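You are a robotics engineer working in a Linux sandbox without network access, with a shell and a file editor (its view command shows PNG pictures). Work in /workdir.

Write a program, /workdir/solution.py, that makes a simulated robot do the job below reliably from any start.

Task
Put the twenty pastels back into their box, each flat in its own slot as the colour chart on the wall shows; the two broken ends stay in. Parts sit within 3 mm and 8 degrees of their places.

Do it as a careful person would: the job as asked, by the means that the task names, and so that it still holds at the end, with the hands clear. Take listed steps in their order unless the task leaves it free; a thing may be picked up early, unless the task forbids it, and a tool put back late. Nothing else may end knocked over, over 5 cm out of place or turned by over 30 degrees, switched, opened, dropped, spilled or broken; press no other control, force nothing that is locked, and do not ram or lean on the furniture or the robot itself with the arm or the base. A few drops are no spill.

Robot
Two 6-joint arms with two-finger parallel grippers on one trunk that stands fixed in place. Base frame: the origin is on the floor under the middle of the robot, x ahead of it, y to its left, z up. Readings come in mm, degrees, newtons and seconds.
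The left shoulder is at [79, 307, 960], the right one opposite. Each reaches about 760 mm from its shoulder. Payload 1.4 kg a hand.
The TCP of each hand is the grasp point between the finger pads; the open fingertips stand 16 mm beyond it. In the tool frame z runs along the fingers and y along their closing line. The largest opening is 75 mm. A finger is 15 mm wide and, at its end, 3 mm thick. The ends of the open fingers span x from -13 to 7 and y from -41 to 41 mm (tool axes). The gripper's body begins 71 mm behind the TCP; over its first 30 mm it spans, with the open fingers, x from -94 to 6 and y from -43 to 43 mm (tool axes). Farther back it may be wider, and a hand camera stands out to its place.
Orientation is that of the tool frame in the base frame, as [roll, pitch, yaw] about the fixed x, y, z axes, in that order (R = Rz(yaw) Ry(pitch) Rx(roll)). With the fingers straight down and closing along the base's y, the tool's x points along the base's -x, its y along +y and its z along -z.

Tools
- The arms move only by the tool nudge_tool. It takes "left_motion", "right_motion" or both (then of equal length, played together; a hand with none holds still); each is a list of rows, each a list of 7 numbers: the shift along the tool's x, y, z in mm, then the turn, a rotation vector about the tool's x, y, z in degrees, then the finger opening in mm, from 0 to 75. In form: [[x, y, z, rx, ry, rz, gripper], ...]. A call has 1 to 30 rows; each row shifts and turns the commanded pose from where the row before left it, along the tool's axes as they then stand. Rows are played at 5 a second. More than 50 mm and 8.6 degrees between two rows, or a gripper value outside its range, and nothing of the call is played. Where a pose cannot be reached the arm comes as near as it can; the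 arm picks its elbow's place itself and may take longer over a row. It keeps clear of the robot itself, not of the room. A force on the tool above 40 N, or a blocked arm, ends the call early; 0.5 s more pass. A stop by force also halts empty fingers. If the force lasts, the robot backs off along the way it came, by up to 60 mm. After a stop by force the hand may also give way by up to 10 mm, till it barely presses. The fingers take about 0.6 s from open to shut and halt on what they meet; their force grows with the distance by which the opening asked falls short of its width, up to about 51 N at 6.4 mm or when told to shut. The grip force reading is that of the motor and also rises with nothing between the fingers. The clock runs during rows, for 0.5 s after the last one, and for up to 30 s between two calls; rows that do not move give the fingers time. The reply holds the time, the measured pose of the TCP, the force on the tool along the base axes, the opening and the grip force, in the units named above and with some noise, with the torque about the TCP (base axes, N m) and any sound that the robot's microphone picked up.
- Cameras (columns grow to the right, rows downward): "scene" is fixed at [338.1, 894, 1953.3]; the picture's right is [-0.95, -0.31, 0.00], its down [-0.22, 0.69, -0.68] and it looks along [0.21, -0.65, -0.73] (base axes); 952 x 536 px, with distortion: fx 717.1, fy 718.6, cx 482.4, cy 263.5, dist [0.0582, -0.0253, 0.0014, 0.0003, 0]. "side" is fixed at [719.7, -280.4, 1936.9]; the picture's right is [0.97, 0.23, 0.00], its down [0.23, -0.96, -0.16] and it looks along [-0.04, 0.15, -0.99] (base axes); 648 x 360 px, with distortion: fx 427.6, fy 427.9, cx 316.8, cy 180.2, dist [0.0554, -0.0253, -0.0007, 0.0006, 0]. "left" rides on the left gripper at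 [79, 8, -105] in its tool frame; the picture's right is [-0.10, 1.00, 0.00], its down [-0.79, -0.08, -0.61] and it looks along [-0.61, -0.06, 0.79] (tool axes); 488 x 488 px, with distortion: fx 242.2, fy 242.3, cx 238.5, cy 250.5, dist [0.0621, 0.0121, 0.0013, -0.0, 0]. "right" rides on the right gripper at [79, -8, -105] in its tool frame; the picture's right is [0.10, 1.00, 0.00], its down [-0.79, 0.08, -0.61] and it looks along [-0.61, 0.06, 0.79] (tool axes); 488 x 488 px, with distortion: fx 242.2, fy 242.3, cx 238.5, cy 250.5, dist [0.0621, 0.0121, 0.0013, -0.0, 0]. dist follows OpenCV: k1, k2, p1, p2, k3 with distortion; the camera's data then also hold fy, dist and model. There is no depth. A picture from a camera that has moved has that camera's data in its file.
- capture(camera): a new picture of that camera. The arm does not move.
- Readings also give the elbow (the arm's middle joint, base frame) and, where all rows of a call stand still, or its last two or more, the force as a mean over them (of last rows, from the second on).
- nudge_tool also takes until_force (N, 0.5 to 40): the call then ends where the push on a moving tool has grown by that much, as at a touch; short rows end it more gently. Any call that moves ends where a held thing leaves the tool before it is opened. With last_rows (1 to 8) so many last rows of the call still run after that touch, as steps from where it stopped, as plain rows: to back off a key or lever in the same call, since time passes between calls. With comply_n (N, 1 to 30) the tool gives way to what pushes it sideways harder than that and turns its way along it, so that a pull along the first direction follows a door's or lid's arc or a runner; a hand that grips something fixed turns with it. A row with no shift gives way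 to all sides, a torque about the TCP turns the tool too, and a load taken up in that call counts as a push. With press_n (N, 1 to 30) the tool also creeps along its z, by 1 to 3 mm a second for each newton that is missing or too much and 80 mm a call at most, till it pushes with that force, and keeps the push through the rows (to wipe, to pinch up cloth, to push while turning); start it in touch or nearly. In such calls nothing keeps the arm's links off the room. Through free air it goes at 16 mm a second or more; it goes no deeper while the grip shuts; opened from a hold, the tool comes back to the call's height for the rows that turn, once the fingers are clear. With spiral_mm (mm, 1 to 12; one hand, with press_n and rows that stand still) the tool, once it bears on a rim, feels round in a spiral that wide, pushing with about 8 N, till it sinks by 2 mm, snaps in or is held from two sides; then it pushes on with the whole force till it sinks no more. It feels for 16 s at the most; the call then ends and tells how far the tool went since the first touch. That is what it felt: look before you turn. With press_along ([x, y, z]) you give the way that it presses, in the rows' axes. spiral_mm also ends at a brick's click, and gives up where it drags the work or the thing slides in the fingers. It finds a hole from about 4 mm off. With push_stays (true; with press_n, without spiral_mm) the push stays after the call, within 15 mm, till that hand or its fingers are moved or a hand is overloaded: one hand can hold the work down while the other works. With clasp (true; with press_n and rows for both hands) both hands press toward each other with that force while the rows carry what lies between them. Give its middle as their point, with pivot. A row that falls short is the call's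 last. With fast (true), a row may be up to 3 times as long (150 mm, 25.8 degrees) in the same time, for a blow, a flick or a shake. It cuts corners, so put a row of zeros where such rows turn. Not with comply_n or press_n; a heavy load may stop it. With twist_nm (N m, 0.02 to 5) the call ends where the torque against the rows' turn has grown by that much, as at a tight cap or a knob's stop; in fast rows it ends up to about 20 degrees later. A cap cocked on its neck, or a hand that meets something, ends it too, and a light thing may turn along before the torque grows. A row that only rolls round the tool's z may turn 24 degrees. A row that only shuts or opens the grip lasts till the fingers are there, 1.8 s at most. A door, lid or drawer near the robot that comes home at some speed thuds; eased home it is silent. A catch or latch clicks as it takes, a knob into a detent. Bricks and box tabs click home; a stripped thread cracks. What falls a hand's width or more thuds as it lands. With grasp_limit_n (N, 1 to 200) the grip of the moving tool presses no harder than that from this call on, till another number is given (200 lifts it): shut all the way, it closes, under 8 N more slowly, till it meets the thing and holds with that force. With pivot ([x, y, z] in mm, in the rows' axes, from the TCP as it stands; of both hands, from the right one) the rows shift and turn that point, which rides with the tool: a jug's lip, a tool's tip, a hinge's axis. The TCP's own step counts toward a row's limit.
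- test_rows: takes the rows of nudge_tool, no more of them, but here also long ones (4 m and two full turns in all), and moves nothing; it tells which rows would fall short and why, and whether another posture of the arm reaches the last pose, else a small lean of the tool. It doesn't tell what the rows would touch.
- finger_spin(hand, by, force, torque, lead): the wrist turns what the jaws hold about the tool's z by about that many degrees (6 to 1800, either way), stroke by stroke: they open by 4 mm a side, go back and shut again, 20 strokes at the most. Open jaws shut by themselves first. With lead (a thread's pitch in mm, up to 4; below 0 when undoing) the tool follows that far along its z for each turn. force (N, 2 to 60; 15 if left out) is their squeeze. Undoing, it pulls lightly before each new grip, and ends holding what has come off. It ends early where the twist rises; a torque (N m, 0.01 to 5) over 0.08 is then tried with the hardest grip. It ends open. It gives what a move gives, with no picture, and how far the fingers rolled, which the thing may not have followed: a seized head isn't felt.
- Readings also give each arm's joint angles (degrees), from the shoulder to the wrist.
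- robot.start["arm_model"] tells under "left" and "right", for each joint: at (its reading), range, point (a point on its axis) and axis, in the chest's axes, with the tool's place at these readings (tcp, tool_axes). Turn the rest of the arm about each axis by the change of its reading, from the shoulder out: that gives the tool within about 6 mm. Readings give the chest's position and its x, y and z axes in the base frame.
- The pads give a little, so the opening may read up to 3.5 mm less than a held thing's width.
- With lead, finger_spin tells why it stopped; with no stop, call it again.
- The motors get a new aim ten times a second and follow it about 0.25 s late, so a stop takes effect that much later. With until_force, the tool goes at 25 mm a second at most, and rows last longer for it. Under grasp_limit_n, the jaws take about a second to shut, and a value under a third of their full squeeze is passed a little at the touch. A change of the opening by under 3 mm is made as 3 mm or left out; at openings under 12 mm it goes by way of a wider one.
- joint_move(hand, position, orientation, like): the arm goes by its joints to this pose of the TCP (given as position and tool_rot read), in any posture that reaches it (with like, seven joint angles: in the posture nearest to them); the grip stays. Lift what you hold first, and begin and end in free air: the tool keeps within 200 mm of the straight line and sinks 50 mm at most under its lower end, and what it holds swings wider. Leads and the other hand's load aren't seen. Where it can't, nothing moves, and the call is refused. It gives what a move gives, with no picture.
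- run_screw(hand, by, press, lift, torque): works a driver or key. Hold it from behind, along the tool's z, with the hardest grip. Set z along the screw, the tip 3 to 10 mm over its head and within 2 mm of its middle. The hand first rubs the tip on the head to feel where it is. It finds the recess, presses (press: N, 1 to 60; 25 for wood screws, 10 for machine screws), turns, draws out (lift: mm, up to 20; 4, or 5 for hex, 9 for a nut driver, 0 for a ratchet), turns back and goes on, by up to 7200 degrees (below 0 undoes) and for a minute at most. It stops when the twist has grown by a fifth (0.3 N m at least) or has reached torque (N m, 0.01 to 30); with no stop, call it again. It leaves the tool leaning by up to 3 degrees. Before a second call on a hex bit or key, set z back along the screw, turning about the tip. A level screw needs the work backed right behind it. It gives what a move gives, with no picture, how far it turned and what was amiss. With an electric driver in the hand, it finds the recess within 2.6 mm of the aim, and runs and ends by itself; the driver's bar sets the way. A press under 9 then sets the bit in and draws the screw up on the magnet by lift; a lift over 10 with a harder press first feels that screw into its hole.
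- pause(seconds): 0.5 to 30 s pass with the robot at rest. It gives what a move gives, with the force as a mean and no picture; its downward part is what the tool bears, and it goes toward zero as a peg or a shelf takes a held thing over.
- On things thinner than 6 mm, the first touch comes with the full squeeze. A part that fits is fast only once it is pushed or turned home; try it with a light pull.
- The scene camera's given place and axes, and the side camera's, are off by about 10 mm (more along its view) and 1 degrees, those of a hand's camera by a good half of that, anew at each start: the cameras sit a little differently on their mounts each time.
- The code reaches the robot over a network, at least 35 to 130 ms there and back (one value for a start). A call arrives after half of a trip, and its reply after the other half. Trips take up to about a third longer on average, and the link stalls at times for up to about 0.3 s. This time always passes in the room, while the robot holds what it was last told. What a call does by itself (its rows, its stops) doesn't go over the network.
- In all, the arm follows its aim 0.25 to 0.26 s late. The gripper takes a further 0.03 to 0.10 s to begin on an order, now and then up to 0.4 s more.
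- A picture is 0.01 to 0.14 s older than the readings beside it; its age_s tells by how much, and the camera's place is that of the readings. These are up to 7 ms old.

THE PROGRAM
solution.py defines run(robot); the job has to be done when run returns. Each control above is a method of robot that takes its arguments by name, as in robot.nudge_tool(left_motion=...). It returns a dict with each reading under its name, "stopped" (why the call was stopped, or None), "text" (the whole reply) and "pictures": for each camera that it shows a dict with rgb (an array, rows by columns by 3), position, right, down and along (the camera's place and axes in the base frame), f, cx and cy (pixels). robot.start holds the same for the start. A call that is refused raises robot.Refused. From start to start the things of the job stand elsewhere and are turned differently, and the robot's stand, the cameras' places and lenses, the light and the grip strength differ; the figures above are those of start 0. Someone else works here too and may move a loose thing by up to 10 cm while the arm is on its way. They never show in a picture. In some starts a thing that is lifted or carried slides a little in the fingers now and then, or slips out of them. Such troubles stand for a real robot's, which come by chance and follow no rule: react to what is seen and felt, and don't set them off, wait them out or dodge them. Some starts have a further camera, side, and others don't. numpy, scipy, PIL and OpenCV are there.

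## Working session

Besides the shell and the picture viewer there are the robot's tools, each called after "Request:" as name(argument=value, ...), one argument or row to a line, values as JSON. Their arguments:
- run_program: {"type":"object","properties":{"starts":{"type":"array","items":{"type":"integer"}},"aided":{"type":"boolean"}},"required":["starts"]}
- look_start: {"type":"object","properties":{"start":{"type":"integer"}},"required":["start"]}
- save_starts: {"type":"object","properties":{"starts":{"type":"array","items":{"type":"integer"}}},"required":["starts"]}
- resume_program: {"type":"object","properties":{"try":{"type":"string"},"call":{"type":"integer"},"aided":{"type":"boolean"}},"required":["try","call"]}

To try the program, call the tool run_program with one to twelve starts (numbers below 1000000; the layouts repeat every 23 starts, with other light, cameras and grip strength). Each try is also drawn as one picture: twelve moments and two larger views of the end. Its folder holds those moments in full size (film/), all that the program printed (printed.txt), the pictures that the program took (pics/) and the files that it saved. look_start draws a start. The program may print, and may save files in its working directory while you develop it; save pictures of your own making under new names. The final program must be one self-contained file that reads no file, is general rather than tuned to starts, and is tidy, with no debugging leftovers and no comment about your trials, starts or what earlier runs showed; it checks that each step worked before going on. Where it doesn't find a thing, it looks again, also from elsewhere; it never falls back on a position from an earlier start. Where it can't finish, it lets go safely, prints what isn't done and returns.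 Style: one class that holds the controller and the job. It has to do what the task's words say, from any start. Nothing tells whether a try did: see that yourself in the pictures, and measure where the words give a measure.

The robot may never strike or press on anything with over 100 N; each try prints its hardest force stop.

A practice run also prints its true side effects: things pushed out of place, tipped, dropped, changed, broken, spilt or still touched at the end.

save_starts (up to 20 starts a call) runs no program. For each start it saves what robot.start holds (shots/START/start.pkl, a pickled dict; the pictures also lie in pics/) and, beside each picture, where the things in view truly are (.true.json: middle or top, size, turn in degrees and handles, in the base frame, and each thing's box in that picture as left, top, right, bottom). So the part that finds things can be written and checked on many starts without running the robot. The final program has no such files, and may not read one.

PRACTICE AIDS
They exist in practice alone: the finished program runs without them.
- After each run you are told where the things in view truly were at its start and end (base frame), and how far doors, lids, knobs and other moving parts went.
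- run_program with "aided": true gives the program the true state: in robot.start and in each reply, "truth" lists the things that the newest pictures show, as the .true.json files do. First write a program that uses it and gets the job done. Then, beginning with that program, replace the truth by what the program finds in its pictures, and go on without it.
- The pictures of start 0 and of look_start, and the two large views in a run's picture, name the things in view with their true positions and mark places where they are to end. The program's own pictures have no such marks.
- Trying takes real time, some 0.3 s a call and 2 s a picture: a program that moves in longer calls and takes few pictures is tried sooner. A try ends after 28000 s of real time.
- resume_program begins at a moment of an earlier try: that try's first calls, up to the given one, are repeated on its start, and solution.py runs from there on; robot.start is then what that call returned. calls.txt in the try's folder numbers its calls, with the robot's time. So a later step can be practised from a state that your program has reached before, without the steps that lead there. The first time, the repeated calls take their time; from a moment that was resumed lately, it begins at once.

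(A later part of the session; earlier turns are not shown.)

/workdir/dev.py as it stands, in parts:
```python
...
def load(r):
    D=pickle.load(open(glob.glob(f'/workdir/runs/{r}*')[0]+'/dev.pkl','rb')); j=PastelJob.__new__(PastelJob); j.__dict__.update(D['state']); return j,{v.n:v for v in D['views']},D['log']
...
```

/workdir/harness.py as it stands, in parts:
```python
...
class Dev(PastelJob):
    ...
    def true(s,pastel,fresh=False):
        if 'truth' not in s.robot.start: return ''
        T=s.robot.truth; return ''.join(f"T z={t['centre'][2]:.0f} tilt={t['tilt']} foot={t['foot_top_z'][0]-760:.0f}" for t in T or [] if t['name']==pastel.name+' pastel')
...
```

```bash
cd /workdir && ls runs | tail -8 && cat t70.py t113.py t116.sh harness.py mk.py x4.py | head -220
```

```text
040_start129
041_start131
042_start129
043_start129
043_start130
043_start134
043_start135
043_start136
import re,sys,glob
for d in sorted(glob.glob('runs/%s*'%sys.argv[1])):
    if not glob.glob(d+'/printed.txt'): continue
    L=open(d+'/printed.txt').read().split('\n'); print('==',d)
    cur=''; g=''; rows=[]; n=0
    for l in L:
        m=re.match(r'\[(\d+) \d+s\] +(.*)',l)
        if not m:
            if l.strip('. '): rows.append((1,cur)); cur=''; rows.append((1,l[:170]))
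            continue
        n,t=m.groups()
        T=re.search(r'T z=(-?\d+) tilt=(\S+)',t); T=f'{int(T[1])-760}/{float(T[2]):.0f}' if T else '?'
        if t.startswith('grip'): a=t.split(); g+=f' g{float(a[3]):.0f}' if float(a[1])<9 else f' G{float(a[1]):.1f}:{a[2]}/{float(a[3]):.0f}'
        elif t.startswith('INSERT'):
            rows.append((0,cur)); a=t.split(); cur=f'{n:>4} {" ".join(a[1:-3])[:9]:9} {a[-3][0]}{a[-2]:>3}{"+" if int(a[-1])>0 else "-"}{g} '; g=''
        elif t.startswith('dip') :
            o=re.search(r'off \[(.*?)\]',t)[1].split(); last=f'({float(o[0]):.1f},{float(o[1]):.1f},{float(o[2]):.1f}) {T}'; cur+='.'
        elif t.startswith('press '): pt=T
        elif t.startswith('pressed'): cur+=last+f' P{float(t.split()[1]):.1f} {pt}'
        elif t.startswith('shove from'): cur+=' S'
        elif t.startswith('STATE'):
            a=re.search(r'(flat|raised|hidden|empty) ',t); cur+=f' |{a[1][0].upper()} {T}'
        elif t.startswith('PAT'):
            h=re.search(r'(\d+\.\d+) \d',t)[1]; cur+=f' pat{float(h):.1f}'
        elif t.startswith(('MISHAP','HEARD','box from','pushed','box off','ERR','SQUARE','confirm')): rows.append((1,cur)); cur=''; rows.append((1,f'{n:>4} {g} {t[:120]}')); g=''
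        elif t.startswith('REVIEW'):
            bad=re.findall(r"'([a-z ]+)': '(raised|hidden|empty)'",t); rows.append((0,cur)); cur=''; rows.append((2,f'{n:>4} REVIEW {t[7:t.index("{")]} {bad}'))
        elif t.startswith('FERRY'): g=''
    rows.append((0,cur))
    for k,(f,r) in enumerate(rows):
        good=re.fullmatch(r'[^|G]*(\|[RF][^|]* pat\S+ )?\|F (11/0|\?)',r) and r.count('P')==1 or f==2 and '[]' in r
        if r and (len(sys.argv)<3 or not good): print(r)
    txt='\n'.join(L); F=[float(x) for x in re.findall(r'grip [78]\.\d+ \S+ (\S+)',txt)]
    print('calls',n,'inserts',txt.count('INSERT'),'ferries',txt.count('FERRY'),'dips',txt.count(' dip off'),'primes',sum(map(int,re.findall(r'primed (\d+)',txt))),'grips',len(F),'mild',sum(f>24 for f in F),'max',max(F,default=0))
from dev import *
import re
ims=[]
for r,n0 in [(a.split(':')[0],int(a.split(':')[1])) for a in sys.argv[1:]]:
    j,V,L=load(r); T=open(glob.glob('runs/'+r+'*')[0]+'/printed.txt').read()
    p=next(int(m) for m in re.findall(r'\[(\d+) \d+s\] pressed',T) if int(m)>n0)
    print([l[:110] for l in T.split('\n') if l.startswith(f'[{p} ')])
    a=max(n for n in V if n<p); b=[int(m) for m in re.findall(r'\[(\d+) \d+s\] STATE',T) if int(m)>p][:3]
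    name=[m[1] for m in re.findall(r'\[(\d+) \d+s\] INSERT (.*?) (?:left|right)',T) if int(m[0])<p][-1]; P=next(q for q in j.pastels if q.name==name)
    for n in [a]+(b+b+b)[:3]:
        v=V[n]; c=j.pixels(v,apply(v.box,(*P.slot,FOAM))).astype(int); h=70 if n==a else 45
        im=cv2.resize(bright(v.rgb,.7)[c[1]-h:c[1]+h,c[0]-h:c[0]+h],(300,300),interpolation=cv2.INTER_CUBIC); cv2.putText(im,f'{r[-3:]} {n}',(5,20),0,.6,(255,0,0),2); ims.append(im)
show(ims,cols=4)
awk -v a=$2 -v b=$3 '{n=substr($1,2)+0} n>=a&&n<=b' runs/$1*/printed.txt | grep -v "read off\|primed" | sed 's/ [0-9]*s\]/]/; s/ drift.*//; s/mid [0-9.]* //; s/  */ /g' | cut -c1-120

import pickle, time, traceback
np.set_printoptions(suppress=True, linewidth=220, formatter={'float': lambda x: f'{x:.2f}'})
LIMIT=1700
class Limit(Exception): pass
class Spy:
    def __init__(s, robot): s.r=robot; s.start=robot.start; s.Refused=robot.Refused; s.log=[]; s.n=0; s.last=robot.start
    def __getattr__(s, name):
        def call(**k):
            if len(s.log)>=LIMIT: raise Limit()
            r=getattr(s.r,name)(**k); s.n+=1
            s.log.append((s.n,name,k,{a:b for a,b in r.items() if a not in('pictures','text') and (a!='truth' or name=='capture')}))
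            s.truth=r.get('truth')
            if r.get('heard'):
                print(f'[{s.n} 0s] HEARD',r['heard'])
                if 'crash' in str(r['heard']): s.broke=True
            if 'time_s' in r and name!='capture': s.last=r
            return r
        return call
class Dev(PastelJob):
    views=[]; marks={}
    def look(s, arm):
        v=PastelJob.look(s,arm); v.n=s.robot.n; v.truth=s.robot.log[-1][3].get('truth'); v.box=getattr(s,'box',None); v.homes=[p.home for p in s.pastels]; v.held=arm.held and (arm.held.pastel.index,arm.held.pose.copy()); v.width=arm.width
        for u in s.views[-40:-30]: u.tones=None
        s.views.append(v); return v
    def search(s,pastel):
        if s.robot.__dict__.get('broke') and pastel.tries>2: pastel.tries=99; raise Mishap('given up '+pastel.name)
        PastelJob.search(s,pastel)
    def say(s,*a): print(f'[{s.robot.n} {s.robot.last.get("time_s",0):.0f}s]',*[f'{x:.2f}' if isinstance(x,float) else x for x in a])
    def rep(s,arm,entry,what):
        hold=arm.held.pose@flat(0,0,arm.held.grasp.turn,0); P=inverse(s.box)@arm.tip@hold; off=apply(P@inverse(entry.pose),entry.point)-entry.point
        s.say('  ',what,'off',off,'mid',P[2,3],'rot',np.degrees(turn_of(P[:3,:3]@entry.pose[:3,:3].T)),'w',arm.width,arm.grip,'b',arm.held.pose[1,3],s.true(arm.held.pastel,what=='press'))
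    def true(s,pastel,fresh=False):
        if 'truth' not in s.robot.start: return ''
        T=s.robot.truth; return ''.join(f"T z={t['centre'][2]:.0f} tilt={t['tilt']} foot={t['foot_top_z'][0]-760:.0f}" for t in T or [] if t['name']==pastel.name+' pastel')
    def state(s): return {k:v for k,v in s.__dict__.items() if k not in('robot','dbg')}
    def mark(s): s.marks[s.robot.n]=pickle.dumps(s.state())
    def dump(s):
        for v in s.views: v.tones=None
        pickle.dump(dict(views=s.views,log=s.robot.log,state=s.state(),marks=s.marks),open('dev.pkl','wb'))
def run(robot):
    if RESUME: j=Dev.__new__(Dev); j.robot=Spy(robot)
    else: j=Dev(Spy(robot))
    try:
        if RESUME:
            import base64,zlib; j.robot.n=RESUME[0]; j.__dict__.update(pickle.loads(zlib.decompress(base64.b64decode(RESUME[1]))))
        experiment(j)
    except Limit: print('call limit')
    except Exception: traceback.print_exc(file=__import__('sys').stdout)
    finally: j.dump(); print('\n'.join(['.'*150]*14))
import sys,pickle,base64,zlib
from dev import source
s=source()+open('harness.py').read()+open(sys.argv[1]).read()
R=None
if len(sys.argv)>2:
    n=int(sys.argv[3]); R=(n,base64.b64encode(zlib.compress(pickle.load(open(sys.argv[2]+'/dev.pkl','rb'))['marks'][n])).decode())
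s+=f'\nRESUME={R!r}\n'; compile(s,'s','exec'); open('solution.py','w').write(s)

def experiment(j): j.run()
```

```bash
cd /workdir && python3 t70.py 043 b | cut -c1-190
```

```text
== runs/043_start129
 202  g7 confirm 0.90 6.80
 212  box off [4.16 0.46 0.00] 1.45
 512 light ora r  0+ g8 g11 .(0.4,1.3,-2.3) ? P-0.3 ? |R ? S pat18.6 |R ? S pat16.6 |R ? pat16.0 |R ?
 552  MISHAP the light orange pastel does not lie flat in its slot
 583 umber     r  8+ G12.3:12.90/26 g10 ..(-0.5,-0.6,-1.8) 24/10 P-0.8 17/9 |R 16/11 S pat14.6 |F 11/0
 668 yellow    l 22- g8 .............(-0.1,-0.7,-3.5) 21/0 P1.6 20/1 |R 20/28 S pat18.3 |R 17/42 S pat16.8 |F 11/90
 755  MISHAP the fingers do not get down beside the sky blue pastel
 983 white     r 28- g10 g10 .........(0.3,0.1,-3.5) ? P1.4 ?.(0.4,0.7,-5.0) ? P1.3 ? |R ? S pat21.5 |R ? S pat20.5 |R ? S pat19.7 |R ?
1054  MISHAP the white pastel does not lie flat in its slot
1083 light gre l  0+ G12.3:12.00/0 g8 g32 ...(-0.3,1.3,-4.6) 21/10 P-2.2 16/10 |R 16/10 S pat14.8 |F 11/0
1232 white     r  0+ g15 .(0.5,0.8,-3.9) ? P2.6 ?....(0.3,0.7,-3.0) ? P2.5 ?..(-0.4,-0.1,-4.1) ? P2.4 ?
1260  MISHAP the white pastel does not go into its slot
1361 white     r  0+ g13 ....(0.5,-1.0,-3.9) ? P0.4 ? |R ? S pat20.6 |R ? S pat21.4 |R ? S pat19.8 |R ?
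1413  MISHAP the white pastel does not lie flat in its slot
1446 white     r  0+ G12.3:12.00/0 g8 g10 ...(-0.1,-0.4,-3.1) ? P1.0 ? |R ? S pat21.3 |R ? S pat20.1 |R ? S pat19.4 |R ?
1495  MISHAP the white pastel does not lie flat in its slot
1526 white     r  0+ G12.3:12.00/0 g9 g11 ...(0.3,0.2,-3.7) ? P0.8 ? |R ? S pat14.9 |F ?
1569 REVIEW black  [('black', 'raised')]
 |F 11/0 pat14.5 |F 11/0
1583  box from home [-279.20 -36.32 0.00] -7.21
1588  confirm 0.94 0.50
1590  pushed left [-4.94 -5.13 0.43]
1600  box from home [-8.40 -16.77 0.00] -1.15
All twenty pastels are in their slots.
calls 1600 inserts 25 ferries 24 dips 73 primes 87 grips 47 mild 6 max 32.5
== runs/043_start130
 260  g13 confirm 0.97 1.21
 268  box off [7.08 -1.37 0.00] 2.21
 435 yellow    l  0- g13 ...........(-0.4,0.7,-4.2) 21/0 P0.8 19/3 |R 17/40 S pat16.3 |R 17/35 pat16.3 |R 17/39 pat16.8 |R 17/40
 500  MISHAP the yellow pastel does not lie flat in its slot
 537 dark oran l 22+ G12.3:12.90/7 g11 ..(0.1,-0.1,-2.7) 25/10 P-3.9 17/12 |R 17/12 S pat15.5 |F 11/0
 717 dark brow l 15+ g11 .(0.4,-0.6,-3.4) 23/10 P-1.3 19/10 |R 20/26 S pat16.8 |R 17/40 pat16.8 |R 17/39 pat17.2 |R 17/38
 752  MISHAP the dark brown pastel does not lie flat in its slot
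 779 royal blu l  0- G12.3:13.30/7 g13 ...(0.2,0.6,-3.2) 23/10 P-3.1 17/10 |R 16/10 S pat15.1 |F 11/0
 979 white     r -8+ g13 
 985  MISHAP the slot of the white pastel is out of reach
1070 dark grey r 15+ g10 g10 ..(-0.5,-1.5,-3.0) 23/11 P-0.3 18/9 |E 20/0 pat22.1 |E 20/0 pat22.3 |E 20/0
1102  MISHAP the dark grey pastel does not lie flat in its slot
1144 ochre     r  0+ G12.3:12.90/0 g11 g11 ..(0.4,-2.9,-3.6) ? P-0.2 ? |R ? S pat13.7 |R ? pat13.2 |R ? pat15.8 |R ?
1182  MISHAP the ochre pastel does not lie flat in its slot
1230 navy blue l  0- G12.3:12.20/1 g8 g13 ..(-0.0,-0.8,-4.2) 23/10 P-2.6 17/10 |R 16/10 S pat14.8 |F 11/0
1409 white     r  0+ g11 g12 ............(-0.1,2.5,-4.8) ? P1.8 ?..
1456  MISHAP the white pastel does not go into its slot
1542 yellow    l  0- g13 ..............
1588  MISHAP the yellow pastel does not go into its slot
call limit
calls 1697 inserts 23 ferries 13 dips 101 primes 321 grips 34 mild 4 max 31.3
== runs/043_start134
 240  g11 confirm 0.94 2.71
 248  box off [2.17 2.38 0.00] 0.83
 898 black     l  8- g9 ....(0.1,-0.8,-4.3) 20/9 P0.2 18/9 |F 11/0 pat13.9 |R 11/0 pat13.3 |F 11/0
1203  box from home [-275.03 -45.08 0.00] -0.71
1206  confirm 0.91 0.52
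1208  pushed right [-1.89 4.68 4.06]
1216  box from home [0.92 1.73 0.00] -0.12
All twenty pastels are in their slots.
calls 1216 inserts 20 ferries 10 dips 85 primes 112 grips 30 mild 2 max 33.2
== runs/043_start135
 217  g11 confirm 0.96 22.05
 217  MISHAP the box is not where it was
 217  box off [262.75 -25.48 0.00] -0.17
 230  confirm 0.00 None
 240  box off [14.06 38.16 0.00] 0.18
 433 white     r-15+ g14 
 440  MISHAP the slot of the white pastel is out of reach
 566 light ora r  0- g13 
 572  MISHAP the slot of the light orange pastel is out of reach
 641 peach     r 15- g9 ..(-0.1,0.2,-3.6) ? P-1.7 ? |R ? S pat21.2 |R ? S pat20.5 |R ? S pat13.3 |F ?
 746 white     r-15+ g10 ..(0.3,-0.2,-3.8) ? P1.6 ?........(-0.0,-0.3,-4.9) ? P-0.1 ? |R ? S pat11.9 |R ? pat19.6 |R ? S pat19.4 |R ?
 817  MISHAP the white pastel does not lie flat in its slot
 934  MISHAP the dark grey pastel lies out of reach for this grasp
1050 black     l  0- g11 ..(0.5,1.0,-4.2) 22/10 P0.9 20/10 |R 17/40 pat16.8 |R 17/37 pat16.7 |R 17/36 pat17.1 |R 17/36
1085  MISHAP the black pastel does not lie flat in its slot
1097  G12.2:11.80/0 g11 MISHAP the left arm was stopped: stopped in row 4 (left hand): the held thing left the tool; the commanded pose is now t
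 |F 11/0 pat15.0 |F 11/0
1382 white     r-15+ g7 g10 
1389  MISHAP the slot of the white pastel is out of reach
1552 white     r -8+ g11 g12 
1560  MISHAP the slot of the white pastel is out of reach
call limit
calls 1697 inserts 23 ferries 22 dips 57 primes 306 grips 44 mild 2 max 35.0
== runs/043_start136
 180  MISHAP the navy blue pastel lies out of reach for this grasp
 222  g11 confirm 0.96 2.39
 230  box off [5.77 6.13 0.00] 1.68
 779 yellow    r-15- g9 .....(-0.2,0.3,-6.8) 20/9 P-2.0 18/9 |R 20/0 S pat17.3 |R 17/38 pat15.7 |R 17/37 pat14.3 |R 17/43
 829  MISHAP the yellow pastel does not lie flat in its slot
 841  G12.3:12.80/5 MISHAP the right arm was stopped: stopped in row 3 (right hand): the held thing left the tool; the commanded pose is now
 |R 17/50 S pat20.1 |R 17/46 S pat16.8 |R 17/42 pat15.4 |R 17/41
 872  MISHAP the yellow pastel does not lie flat in its slot
 904 dark gree r  0- G12.3:12.50/3 g23 g11 .(0.4,-1.0,-3.1) 23/11 P-3.1 17/11 |R 17/11 S pat14.8 |F 11/0
1018 yellow    r -8- g8 
1024  MISHAP the slot of the yellow pastel is out of reach
1049 yellow    r-15- g12 .(0.3,-0.5,-7.8) 17/91 P-1.7 16/90 |R 16/90 S pat15.4 |F 11/90
1090  box from home [-204.69 13.79 0.00] 1.90
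1093  confirm 0.89 1.25
1095  pushed right [-1.62 3.45 0.03]
1103  box from home [4.48 4.54 0.00] 0.58
All twenty pastels are in their slots.
calls 1103 inserts 22 ferries 9 dips 46 primes 68 grips 29 mild 0 max 23.1
```

```bash
cd /workdir && python3 t113.py 043_start129:1015 043_start129:1361 043_start129:1446 043_start129:1526 2>&1 | tail -5; cat dev.py | head -50
```

```text
['[1018 1644s]    press off [-1.98 -4.91 -6.01] mid 17.78 rot [0.79 0.56 0.70] w 9.20 9.60 b 0.25 ', '[1018 1644s] pressed 1.33']
['[1377 2225s]    press off [0.43 -5.11 -6.84] mid 16.82 rot [0.29 -0.03 0.35] w 9.40 13.30 b 0.15 ', '[1377 2225s] pressed 0.41']
['[1459 2354s]    press off [0.03 -4.86 -6.42] mid 17.43 rot [1.03 -0.23 0.17] w 9.70 9.40 b 0.10 ', '[1459 2354s] pressed 0.97']
['[1539 2479s]    press off [0.09 -4.89 -6.60] mid 17.30 rot [1.20 0.02 0.51] w 9.40 11.30 b -0.00 ', '[1539 2479s] pressed 0.83']
import pickle,sys,time,glob,os
from PIL import Image
def source():
    parts=sorted(glob.glob('/workdir/p[0-9]*_*.py')); s=open(parts[0]).read()
    s=s.replace("\n\n\ndef turn(vector)","\n"+open('/workdir/consts.py').read()+"\n\ndef turn(vector)",1)
    return s+''.join(open(p).read() for p in parts[1:])
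open('/workdir/v/_src.py','w').write(source()); exec(compile(source(),'/workdir/v/_src.py','exec'))
np.set_printoptions(suppress=True,linewidth=220,formatter={'float':lambda x:f'{x:6.2f}'})
def oldlog(path):
    L=pickle.load(open(path+'/log.pkl','rb')); j=PastelJob.__new__(PastelJob); j.robot=Record(start=L[0][2]); j.arms=[j.make_arm(h) for h in HANDS]
    import kin
    V=[]; last=L[0][2]; C=None; A={h:kin.Arm(last,h) for h in HANDS}
    for n,k,r in L:
        if 'left_position' in r: last=r; C=k.get('C')
        for a in j.arms:
            if n=='capture' and a.hand in r['pictures']:
                q=j.refine_joints(a,j.read_joints(a,last),j.picture_pose(r['pictures'][a.hand])@inverse(a.mount)); qc=np.degrees(A[a.hand].ik(C[a.hand],np.radians(q))[0]); sl=np.tanh((q-qc)/.3)
                V.append(Record(arm=a,q=q,qc=qc,slack=sl,rgb=r['pictures'][a.hand]['rgb'],pose=j.camera_pose(a,q),truth=r.get('truth'),width=last[a.hand+'_gripper_width']))
    for a in j.arms:
        j.find_fingers(a,[v for v in V if v.arm is a and v.width>70][:12])
    for v in V: v.clear=j.clear_mask(v.arm,v.width); v.pose=j.camera_pose(v.arm,v.q,v.slack)
    return j,V
def show(ims,name='a',cols=None):
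    if isinstance(ims,list):
        cols=cols or len(ims); ims=ims+[ims[0]*0]*(-len(ims)%cols); ims=np.vstack([np.hstack(ims[i:i+cols]) for i in range(0,len(ims),cols)])
    Image.fromarray(np.clip(ims,0,255).astype(np.uint8)).save(f'/workdir/v/{name}.png')
RUNS=[f'runs/007_start{s}' for s in range(101,109)]+['runs/006_start0','runs/006_start35']
def truth_of(V):
    T={}
    for v in V:
        for t in v.truth or []: T[t['name'].replace(' pastel','')]=t
    return T
def calibrated(r):
    if not os.path.exists(r+'/cal.pkl'):
        j,V=oldlog(r); W=j.calibrate([v for v in V if v.width>70][:24]); pickle.dump((j.arms,W,j.dbg),open(r+'/cal.pkl','wb'))
    j=PastelJob.__new__(PastelJob); j.arms,W,j.dbg=pickle.load(open(r+'/cal.pkl','rb')); return j,W
def prep(j,W):
    for a in j.arms:
        a.wood=np.array([.39,.56]); U=[v for v in W if v.arm is a]
        a.wood=np.median([j.wood_tone(v)[:2] for v in U],0)
        for v in U: v.tones=None
def similarity(A,B):
    M,_=cv2.estimateAffinePartial2D(np.float32(A),np.float32(B),method=cv2.LMEDS); return M
def outline(im,j,v,pose,L,z=1,col=(255,255,255),off=(0,0)):
    c=(j.pixels(v,apply(pose,j.corners(L)))+.5-off)*z-.5; cv2.polylines(im,[np.round(cv2.convexHull(c.astype(np.float32))*16).astype(np.int32)],True,col,1,cv2.LINE_AA,4); return tuple(c.max(0).astype(int))
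def mkp(j): j.pastels=[Record(name=n,colour=np.array(c),length=L,slot=np.array([x,y],float),slot_length=sl,home=False,pose=None) for n,c,L,x,y,sl in CHART]
def load(r):
    D=pickle.load(open(glob.glob(f'/workdir/runs/{r}*')[0]+'/dev.pkl','rb')); j=PastelJob.__new__(PastelJob); j.__dict__.update(D['state']); return j,{v.n:v for v in D['views']},D['log']
def bright(im,g=.6): return (255*(im/255)**g).astype(np.uint8)
def trace(j,L):
```

View /workdir/v/a.png

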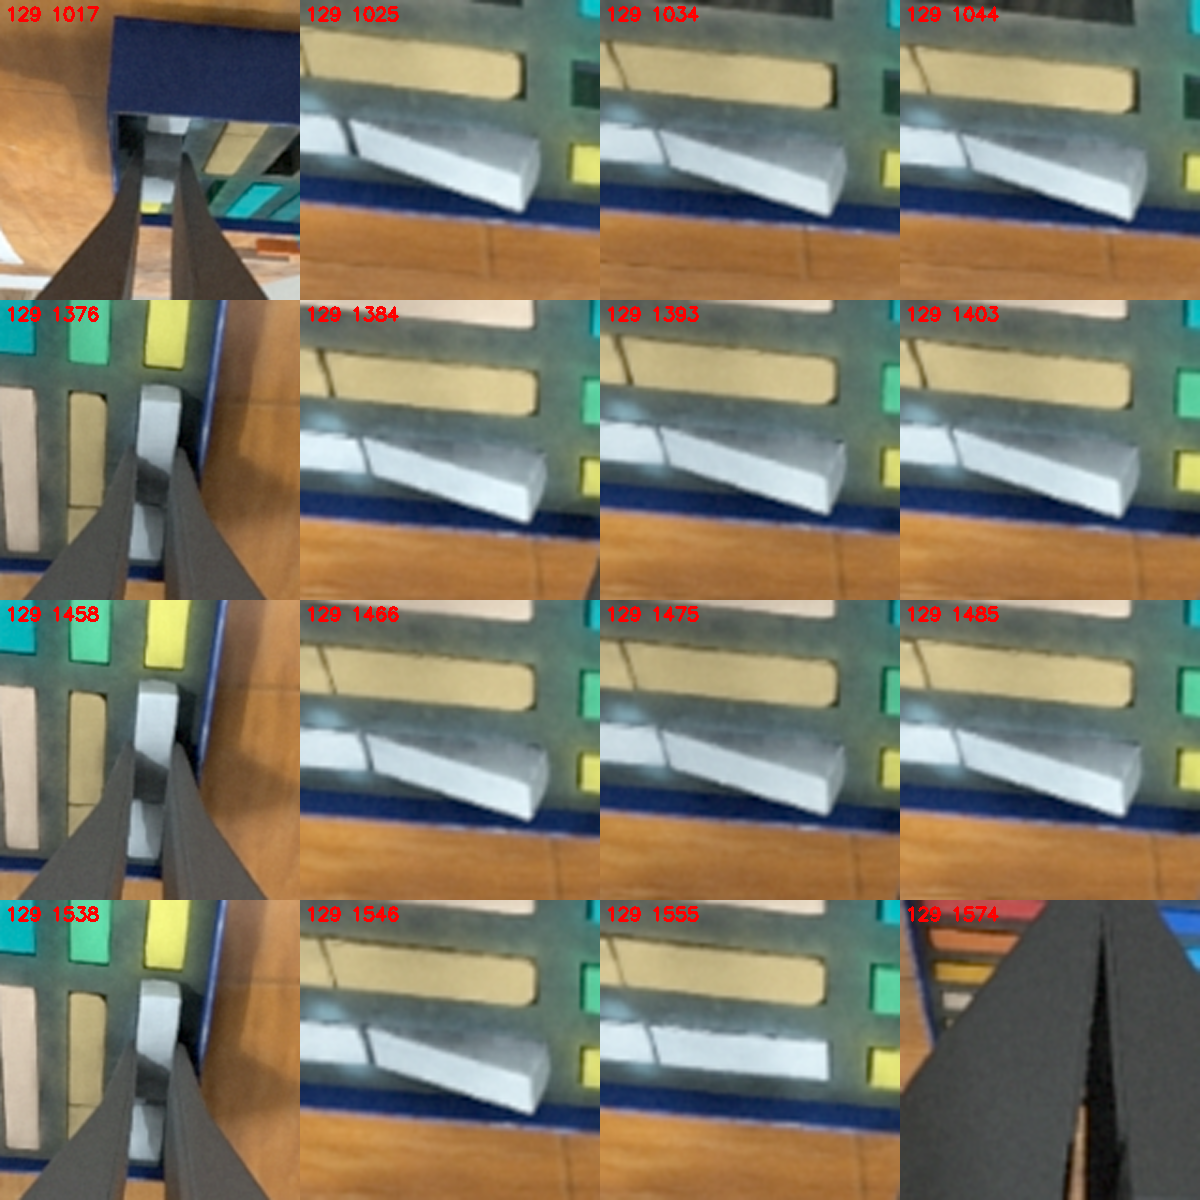

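```bash
cd /workdir && python3 - <<'E'
import json,glob
seen={}
for f in glob.glob('shots/*/pics/*.true.json')+glob.glob('start0/pics/*.true.json'):
    d=json.load(open(f)); T=d if isinstance(d,list) else d.get('things') or d.get('truth') or list(d.values())[0]
    for t in T:
        if isinstance(t,dict): seen.setdefault(t['name'],t)
for k,t in seen.items(): print(k,t.get('size'),end='; ')
E
echo; for r in 035 037 038 039 04; do python3 t70.py $r 2>/dev/null | grep -E "^==| white +[lr]| ochre +[lr]" | cut -c1-170; done
```

```text
black pastel [46.0, 10.0, 10.0]; dark grey pastel [53.0, 10.0, 10.0]; umber pastel [53.0, 10.0, 10.0]; navy blue pastel [54.0, 10.0, 10.0]; royal blue pastel [53.0, 10.0, 10.0]; sky blue pastel [54.0, 10.0, 10.0]; dark green pastel [55.0, 10.0, 10.0]; teal pastel [52.0, 10.0, 10.0]; light green pastel [53.0, 10.0, 10.0]; yellow pastel [54.0, 10.0, 10.0]; dark brown pastel [51.0, 10.0, 10.0]; sienna pastel [51.0, 10.0, 10.0]; violet pastel [51.0, 10.0, 10.0]; magenta pastel [51.0, 10.0, 10.0]; red pastel [53.0, 10.0, 10.0]; dark orange pastel [52.0, 10.0, 10.0]; 
== runs/035_start124
 355 ochre     r  0+ g29 g12 ....(0.5,-0.1,-3.5) ? P-2.4 ? |F ? pat14.9 |F ?
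 408 white     r  0+ g15 .....(-0.3,0.1,-1.8) ? P0.7 ? |R ? S pat21.4 |R ? S pat20.8 |R ? S pat21.0 |R ?
 562 white     r  0+ g10 .......(-0.3,0.3,-1.8) ? P1.1 ? |F ? pat14.9 |F ?
== runs/037_start129
 410 ochre     r -8+ g33 ...(0.1,-0.2,-2.0) ? P-1.7 ? |F ? pat15.1 |F ?
== runs/037_start130
 772 white     r  0+ g12 ..............
 961 ochre     r  0+ g12 ......(0.1,-0.3,-1.6) ? P-2.6 ? |F ? pat15.5 |F ?
1050 white     r  0+ g12 ..............
1220 white     r -8+ g12 ..............
1282 white     r-15+ g11 ..............
1343 white     r -8+ g13 .....(-0.1,0.4,-2.5) ? P2.7 ? |R ? S pat11.8 |F ?
== runs/037_start131
 309 ochre     r  0+ g9 ..(-0.3,-0.7,-4.7) ? P-0.4 ? |F ? pat15.8 |F ?
 468 white     r  0- g9 ......(0.1,1.2,-2.6) ? P2.2 ? |R ? S pat19.1 |R ? S pat18.4 |R ? S pat18.8 |R ?
1081 white     r  0+ g10 ......(-0.4,0.1,-2.7) ? P1.7 ? |E ? pat19.2 |R ? S pat18.9 |R ? S pat18.7 |R ?
1162 white     r  0+ G12.1:11.60/0 g35 g10 .(-0.3,-0.6,-5.6) ? P0.9 ? |F ? pat15.9 |F ?
== runs/037_start132
 524 white     l 28+ g10 ..(-0.2,-0.2,-4.0) ? P-0.8 ? |F ? pat19.8 |F ? pat17.8 |F ?
 864 ochre     r  0+ g10 ...(0.1,-1.0,-4.9) ? P-2.2 ? |F ? pat15.3 |F ?
== runs/037_start133
 878 white     r 28- g10 ...(-0.0,1.1,-7.0) ? P-1.6 ? |F ? pat15.3 |F ?
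1358 ochre     r  0+ g13 g11 ...........(-0.5,0.9,-2.8) ? P-0.1 ? |R ? S pat15.2 |F ?
== runs/038_start133
== runs/039_start133
== runs/040_start129
== runs/041_start131
== runs/042_start129
== runs/043_start129
 460 ochre     r  0+ g8 ...(0.1,-1.2,-3.4) ? P-2.2 ? |F ?
 983 white     r 28- g10 g10 .........(0.3,0.1,-3.5) ? P1.4 ?.(0.4,0.7,-5.0) ? P1.3 ? |R ? S pat21.5 |R ? S pat20.5 |R ? S pat19.7 |R ?
1232 white     r  0+ g15 .(0.5,0.8,-3.9) ? P2.6 ?....(0.3,0.7,-3.0) ? P2.5 ?..(-0.4,-0.1,-4.1) ? P2.4 ?
1361 white     r  0+ g13 ....(0.5,-1.0,-3.9) ? P0.4 ? |R ? S pat20.6 |R ? S pat21.4 |R ? S pat19.8 |R ?
1446 white     r  0+ G12.3:12.00/0 g8 g10 ...(-0.1,-0.4,-3.1) ? P1.0 ? |R ? S pat21.3 |R ? S pat20.1 |R ? S pat19.4 |R ?
1526 white     r  0+ G12.3:12.00/0 g9 g11 ...(0.3,0.2,-3.7) ? P0.8 ? |R ? S pat14.9 |F ?
== runs/043_start130
 979 white     r -8+ g13 
1144 ochre     r  0+ G12.3:12.90/0 g11 g11 ..(0.4,-2.9,-3.6) ? P-0.2 ? |R ? S pat13.7 |R ? pat13.2 |R ? pat15.8 |R ?
1409 white     r  0+ g11 g12 ............(-0.1,2.5,-4.8) ? P1.8 ?..
== runs/043_start134
 298 white     r  0+ g10 ..(0.4,-0.6,-3.7) ? P-0.0 ? |F ?
 547 ochre     r  0+ g10 .........(0.5,0.9,-4.0) ? P-1.5 ? |F ?
== runs/043_start135
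 433 white     r-15+ g14 
 597 ochre     r -8+ g12 ......(0.1,-0.8,-4.2) ? P-2.0 ? |F ?
 746 white     r-15+ g10 ..(0.3,-0.2,-3.8) ? P1.6 ?........(-0.0,-0.3,-4.9) ? P-0.1 ? |R ? S pat11.9 |R ? pat19.6 |R ? S pat19.4 |R ?
1382 white     r-15+ g7 g10 
1552 white     r -8+ g11 g12 
== runs/043_start136
 386 ochre     r  0+ g9 .(0.4,-0.2,-4.6) ? P-2.0 ? |F ?
 625 white     r  8- g7 .(0.1,1.4,-4.6) ? P-0.2 ? |F ?
```

```bash
cd /workdir && python3 - <<'E'
from dev import *
seen={}
for r in ['043_start129','043_start134','043_start136']:
    j,V,L=load(r)
    for n,name,k,rep in L:
        for t in rep.get('truth') or []: seen.setdefault(t['name'],[]).append((r,n,t))
print({k:(len(v),v[0][2].get('size')) for k,v in seen.items()})
E
for r in 043_start129 043_start134 043_start136 043_start135 043_start130; do awk '/INSERT/{w=($4=="white"||$4=="ochre"); nm=$4} w&&/ dip off/{d=$0} w&&/press off/{print nm, d; print "     ", $0}' runs/$r/printed.txt | sed 's/ [0-9]*s\]/]/; s/  */ /g' | cut -c1-110; done
```

```text
{'black pastel': (634, [46.0, 10.0, 10.0]), 'dark grey pastel': (634, [53.0, 10.0, 10.0]), 'umber pastel': (634, [53.0, 10.0, 10.0]), 'navy blue pastel': (634, [54.0, 10.0, 10.0]), 'royal blue pastel': (634, [53.0, 10.0, 10.0]), 'sky blue pastel': (634, [54.0, 10.0, 10.0]), 'dark green pastel': (634, [55.0, 10.0, 10.0]), 'teal pastel': (634, [52.0, 10.0, 10.0]), 'light green pastel': (634, [53.0, 10.0, 10.0]), 'yellow pastel': (634, [54.0, 10.0, 10.0]), 'dark brown pastel': (634, [51.0, 10.0, 10.0]), 'sienna pastel': (634, [51.0, 10.0, 10.0]), 'violet pastel': (634, [51.0, 10.0, 10.0]), 'magenta pastel': (634, [51.0, 10.0, 10.0]), 'red pastel': (634, [53.0, 10.0, 10.0]), 'dark orange pastel': (634, [52.0, 10.0, 10.0])}
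ochre [472] dip off [0.05 -1.20 -3.38] mid 20.36 rot [-0.15 -0.38 -0.14] w 9.40 7.90 b 0.05 
 [473] press off [-0.77 -7.02 -9.37] mid 14.44 rot [0.07 -0.40 -0.15] w 9.40 8.60 b 0.05 
white [1013] dip off [0.32 0.14 -3.48] mid 20.09 rot [0.00 -0.31 -0.08] w 9.20 9.50 b 0.25 
 [1014] press off [-0.77 -5.32 -6.09] mid 17.83 rot [1.25 -0.18 0.11] w 9.20 9.70 b 0.25 
white [1017] dip off [0.37 0.68 -4.99] mid 18.56 rot [-0.11 0.35 0.48] w 9.20 9.30 b 0.25 
 [1018] press off [-1.98 -4.91 -6.01] mid 17.78 rot [0.79 0.56 0.70] w 9.20 9.60 b 0.25 
white [1238] dip off [0.50 0.76 -3.88] mid 19.74 rot [0.18 0.03 0.02] w 9.40 14.60 b 0.15 
 [1239] press off [-0.07 -2.66 -4.84] mid 19.10 rot [1.34 -0.12 0.35] w 9.40 15.60 b 0.15 
white [1251] dip off [0.33 0.68 -2.98] mid 20.53 rot [-0.22 -0.08 0.24] w 9.40 15.00 b 0.05 
 [1252] press off [0.59 -4.03 -4.95] mid 18.93 rot [1.11 -0.26 0.68] w 9.40 15.40 b 0.05 
white [1258] dip off [-0.41 -0.06 -4.11] mid 19.48 rot [0.05 0.10 0.07] w 9.40 14.80 b 0.05 
 [1259] press off [-0.29 -3.06 -5.00] mid 18.83 rot [0.93 -0.15 0.45] w 9.40 15.00 b 0.05 
white [1376] dip off [0.46 -1.04 -3.89] mid 19.60 rot [-0.31 0.17 -0.10] w 9.40 12.70 b 0.15 
 [1377] press off [0.43 -5.11 -6.84] mid 16.82 rot [0.29 -0.03 0.35] w 9.40 13.30 b 0.15 
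white [1458] dip off [-0.09 -0.36 -3.15] mid 20.37 rot [-0.18 -0.15 -0.05] w 9.70 9.90 b 0.10 
 [1459] press off [0.03 -4.86 -6.42] mid 17.43 rot [1.03 -0.23 0.17] w 9.70 9.40 b 0.10 
white [1538] dip off [0.33 0.20 -3.68] mid 19.86 rot [-0.13 0.14 0.01] w 9.40 11.40 b -0.00 
 [1539] press off [0.09 -4.89 -6.60] mid 17.30 rot [1.20 0.02 0.51] w 9.40 11.30 b -0.00 
white [307] dip off [0.41 -0.59 -3.72] mid 19.90 rot [0.15 -0.27 0.14] w 9.70 10.30 b 0.06 
 [308] press off [0.35 -9.47 -7.24] mid 16.39 rot [0.18 -0.37 0.16] w 9.70 10.30 b 0.06 
ochre [577] dip off [0.47 0.91 -3.95] mid 19.83 rot [-0.01 -0.01 0.07] w 9.70 10.50 b 0.15 
 [578] press off [0.55 -8.09 -8.64] mid 15.11 rot [-0.11 -0.25 0.27] w 9.70 10.60 b 0.15 
ochre [392] dip off [0.44 -0.21 -4.56] mid 19.27 rot [0.16 -0.29 -0.18] w 9.60 8.90 b 0.49 
 [393] press off [-0.40 -8.88 -9.24] mid 14.56 rot [0.06 -0.26 -0.07] w 9.60 9.50 b 0.49 
white [631] dip off [0.12 1.44 -4.59] mid 18.98 rot [-0.03 -0.23 0.14] w 9.60 8.50 b 0.60 
 [632] press off [-1.12 -5.29 -7.50] mid 16.22 rot [0.52 -0.04 0.17] w 9.60 8.20 b 0.60 
ochre [618] dip off [0.15 -0.84 -4.18] mid 19.65 rot [0.13 0.25 0.05] w 9.20 11.60 b 0.30 
 [619] press off [0.69 -8.32 -9.22] mid 14.65 rot [0.28 -0.13 -0.08] w 9.20 11.40 b 0.30 
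white [756] dip off [0.32 -0.18 -3.82] mid 19.78 rot [0.08 0.14 -0.12] w 9.50 10.00 b 0.35 
 [757] press off [2.42 -6.21 -5.85] mid 18.06 rot [1.19 -0.15 -0.04] w 9.50 11.10 b 0.35 
white [781] dip off [-0.02 -0.32 -4.91] mid 18.74 rot [0.26 0.49 0.01] w 9.50 10.10 b 0.30 
 [782] press off [1.04 -6.35 -7.56] mid 16.33 rot [1.15 0.35 0.18] w 9.50 10.40 b 0.30 
ochre [1153] dip off [0.40 -2.87 -3.65] mid 20.17 rot [0.14 -0.18 -0.23] w 9.40 10.70 b 0.25 
 [1154] press off [-0.59 -3.70 -7.63] mid 16.53 rot [1.26 -0.26 0.23] w 9.40 11.70 b 0.25 
white [1448] dip off [-0.15 2.49 -4.85] mid 19.13 rot [1.47 0.58 0.17] w 9.40 12.10 b 0.23 
 [1449] press off [-1.98 -2.64 -5.93] mid 18.33 rot [2.49 0.59 0.87] w 9.40 11.70 b 0.23 
```

```bash
cd /workdir && cat > t120.py <<'E'
import re,sys,glob
for d in sorted(glob.glob('runs/%s*'%sys.argv[1])):
    txt=open(d+'/printed.txt').read()
    for blk in txt.split('INSERT ')[1:]:
        head=blk.split('\n')[0]; D=re.findall(r' dip off \[(.*?)\] mid (\S+) rot \[(.*?)\] w (\S+) (\S+) b (\S+) (?:T z=(\d+) tilt=(\S+))?',blk)
        if len(D)>=int(sys.argv[2]): print(d[-3:],head,'g',D[0][4],' '.join(f"({float(x[0].split()[0]):.1f},{float(x[0].split()[2]):.1f})"+(f"t{float(x[7]):.0f}" if x[7] else '') for x in D))
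E
python3 t120.py 043 5
```

```text
129 yellow left 22 -13 g 7.90 (0.9,-0.8)t10 (-1.5,-4.6)t3 (-0.7,-3.0)t2 (2.0,-0.2)t1 (-3.2,-4.1)t0 (2.6,0.2)t1 (-3.3,-4.1)t1 (-2.1,-3.9)t1 (1.0,-2.2)t0 (0.9,-2.1)t0 (-0.9,-3.7)t1 (1.2,-2.0)t1 (-0.1,-3.5)t0
129 white right 28 -4 g 9.70 (2.8,-1.1) (-1.7,-4.8) (1.8,-0.7) (-0.2,-2.2) (0.7,-2.4) (-1.3,-3.2) (4.0,-2.2) (-2.2,-3.5) (0.3,-3.5) (0.4,-5.0)
129 white right 0 4 g 14.60 (0.5,-3.9) (2.4,-0.5) (-1.1,-2.1) (0.3,-2.6) (0.3,-3.0) (-0.7,-2.1) (-0.4,-4.1)
130 yellow left 0 -13 g 13.30 (-2.0,-2.1)t10 (-1.7,-1.9)t10 (0.7,-3.4)t10 (2.1,-2.4)t6 (-1.5,-2.6)t4 (2.1,-1.7)t5 (-4.4,-3.9)t1 (0.7,-4.2)t1 (1.9,-4.3)t0 (-2.5,-4.4)t0 (-0.4,-4.2)t0
130 peach left 28 13 g 9.20 (0.9,-0.1) (0.8,0.8) (-2.0,-2.8) (-1.4,-2.3) (1.2,0.9) (-0.9,-4.5) (0.7,-1.3) (-1.0,-4.9) (1.8,-0.1) (-2.3,-3.4) (0.4,-1.4)
130 violet right 0 -12 g 9.80 (1.1,-2.6)t9 (-1.0,-2.9)t10 (-0.9,-2.5)t9 (0.7,-2.3)t10 (0.3,-2.4)t10
130 white right 0 4 g 11.80 (0.5,-3.2) (0.1,-1.3) (-0.6,-5.0) (-1.0,-3.4) (-3.3,-2.9) (-2.0,-2.0) (1.7,-0.1) (-3.1,-4.0) (1.1,-0.1) (-1.4,-4.8) (2.8,0.1) (-0.1,-4.8) (-0.8,-4.1) (0.4,-5.3)
130 light green left 0 13 g 12.40 (-1.0,-2.9)t10 (1.0,-2.5)t10 (2.5,-3.5)t10 (-0.9,-2.9)t10 (-1.2,-3.4)t10 (-2.4,-4.1)t10 (1.1,-2.2)t10 (0.5,-4.2)t10
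130 yellow left 0 -13 g 13.00 (-2.2,-7.1)t10 (-2.8,-3.9)t9 (1.2,-2.8)t10 (4.0,-1.7)t10 (-1.7,-3.7)t9 (-1.8,-2.6)t9 (1.3,-1.6)t10 (-3.1,-3.8)t9 (-3.2,-4.7)t9 (-4.2,-5.7)t9 (3.8,-1.5)t10 (2.2,-1.7)t10 (1.0,-2.9)t10 (2.8,-1.6)t9
130 dark grey left 0 -13 g 13.00 (-1.4,-3.1)t10 (-2.2,-3.0)t10 (-0.6,-4.6)t10 (1.3,-3.3)t10 (-1.5,-3.4)t10 (0.3,-3.5)t10
134 red right 0 13 g 10.10 (-2.0,-3.2)t10 (-0.6,-2.9)t10 (-1.3,-2.1)t10 (-1.2,-3.7)t10 (0.2,-4.6)t10
134 magenta right 0 12 g 9.50 (-1.8,-2.7)t10 (-1.6,-3.0)t10 (-0.6,-2.8)t10 (-0.9,-3.5)t10 (0.1,-5.0)t10
134 sienna right 0 12 g 7.50 (-1.8,-2.9)t10 (-1.6,-3.9)t10 (-1.0,-3.3)t10 (-2.6,-3.8)t10 (-1.6,-3.6)t10 (-1.9,-3.9)t10 (-0.0,-5.3)t10
134 ochre right 0 5 g 10.30 (0.9,-1.9) (1.7,-1.5) (0.5,-4.2) (0.6,-2.6) (-0.6,-1.7) (-1.7,-2.6) (-1.2,-2.0) (-1.1,-2.8) (0.5,-4.0)
134 dark brown right 0 -12 g 9.20 (-2.9,-0.6)t9 (-2.4,-1.0)t8 (-0.8,-2.1)t6 (-0.9,-2.4)t5 (-0.9,-2.6)t5 (0.2,-5.4)t5
134 light green right 0 -13 g 10.60 (-1.3,-2.4)t10 (-1.8,-3.2)t10 (1.6,-1.8)t10 (1.7,-1.8)t10 (0.2,-3.6)t10
134 yellow right 0 -13 g 9.90 (3.6,0.4)t9 (-1.7,-7.5)t7 (-3.4,-3.9)t7 (-0.8,-2.9)t7 (2.5,0.8)t7 (2.4,1.3)t7 (-2.0,-7.3)t7 (2.1,-1.2)t7 (-2.2,-6.3)t7 (-2.8,-4.9)t7 (-1.4,-5.4)t7 (0.6,-1.8)t7
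135 dark orange left 22 13 g 9.30 (0.9,-1.9)t10 (-1.9,-3.2)t10 (0.6,-3.1)t10 (2.2,-1.9)t10 (-0.3,-6.5)t10
135 ochre right -8 5 g 11.50 (0.9,-1.9) (-2.8,-6.4) (-1.1,-4.0) (0.8,-2.4) (1.7,-2.4) (0.1,-4.2)
135 white right -15 4 g 10.60 (-0.9,-1.8) (0.3,-3.8) (0.7,-4.6) (-0.7,-2.6) (-7.1,-2.5) (-3.8,-5.0) (0.9,-2.6) (-0.9,-4.9) (0.9,-2.9) (-0.0,-4.9)
135 dark grey right 22 13 g 11.70 (0.7,-1.7)t10 (0.9,-1.3)t10 (-1.3,-2.8)t10 (-1.1,-2.5)t10 (-0.9,-2.4)t10 (0.4,-4.1)t10
136 light orange right 8 -13 g 8.10 (0.6,-4.0) (0.8,-3.4) (0.7,-3.9) (-0.6,-3.4) (-1.9,-3.1) (-2.6,-3.8) (0.7,-4.7) (-1.4,-3.2) (0.5,-6.3)
136 yellow right -15 -13 g 9.40 (-1.7,-3.7)t9 (-0.9,-6.7)t9 (-1.2,-3.5)t10 (1.0,-4.1)t10 (-0.2,-6.8)t9
```

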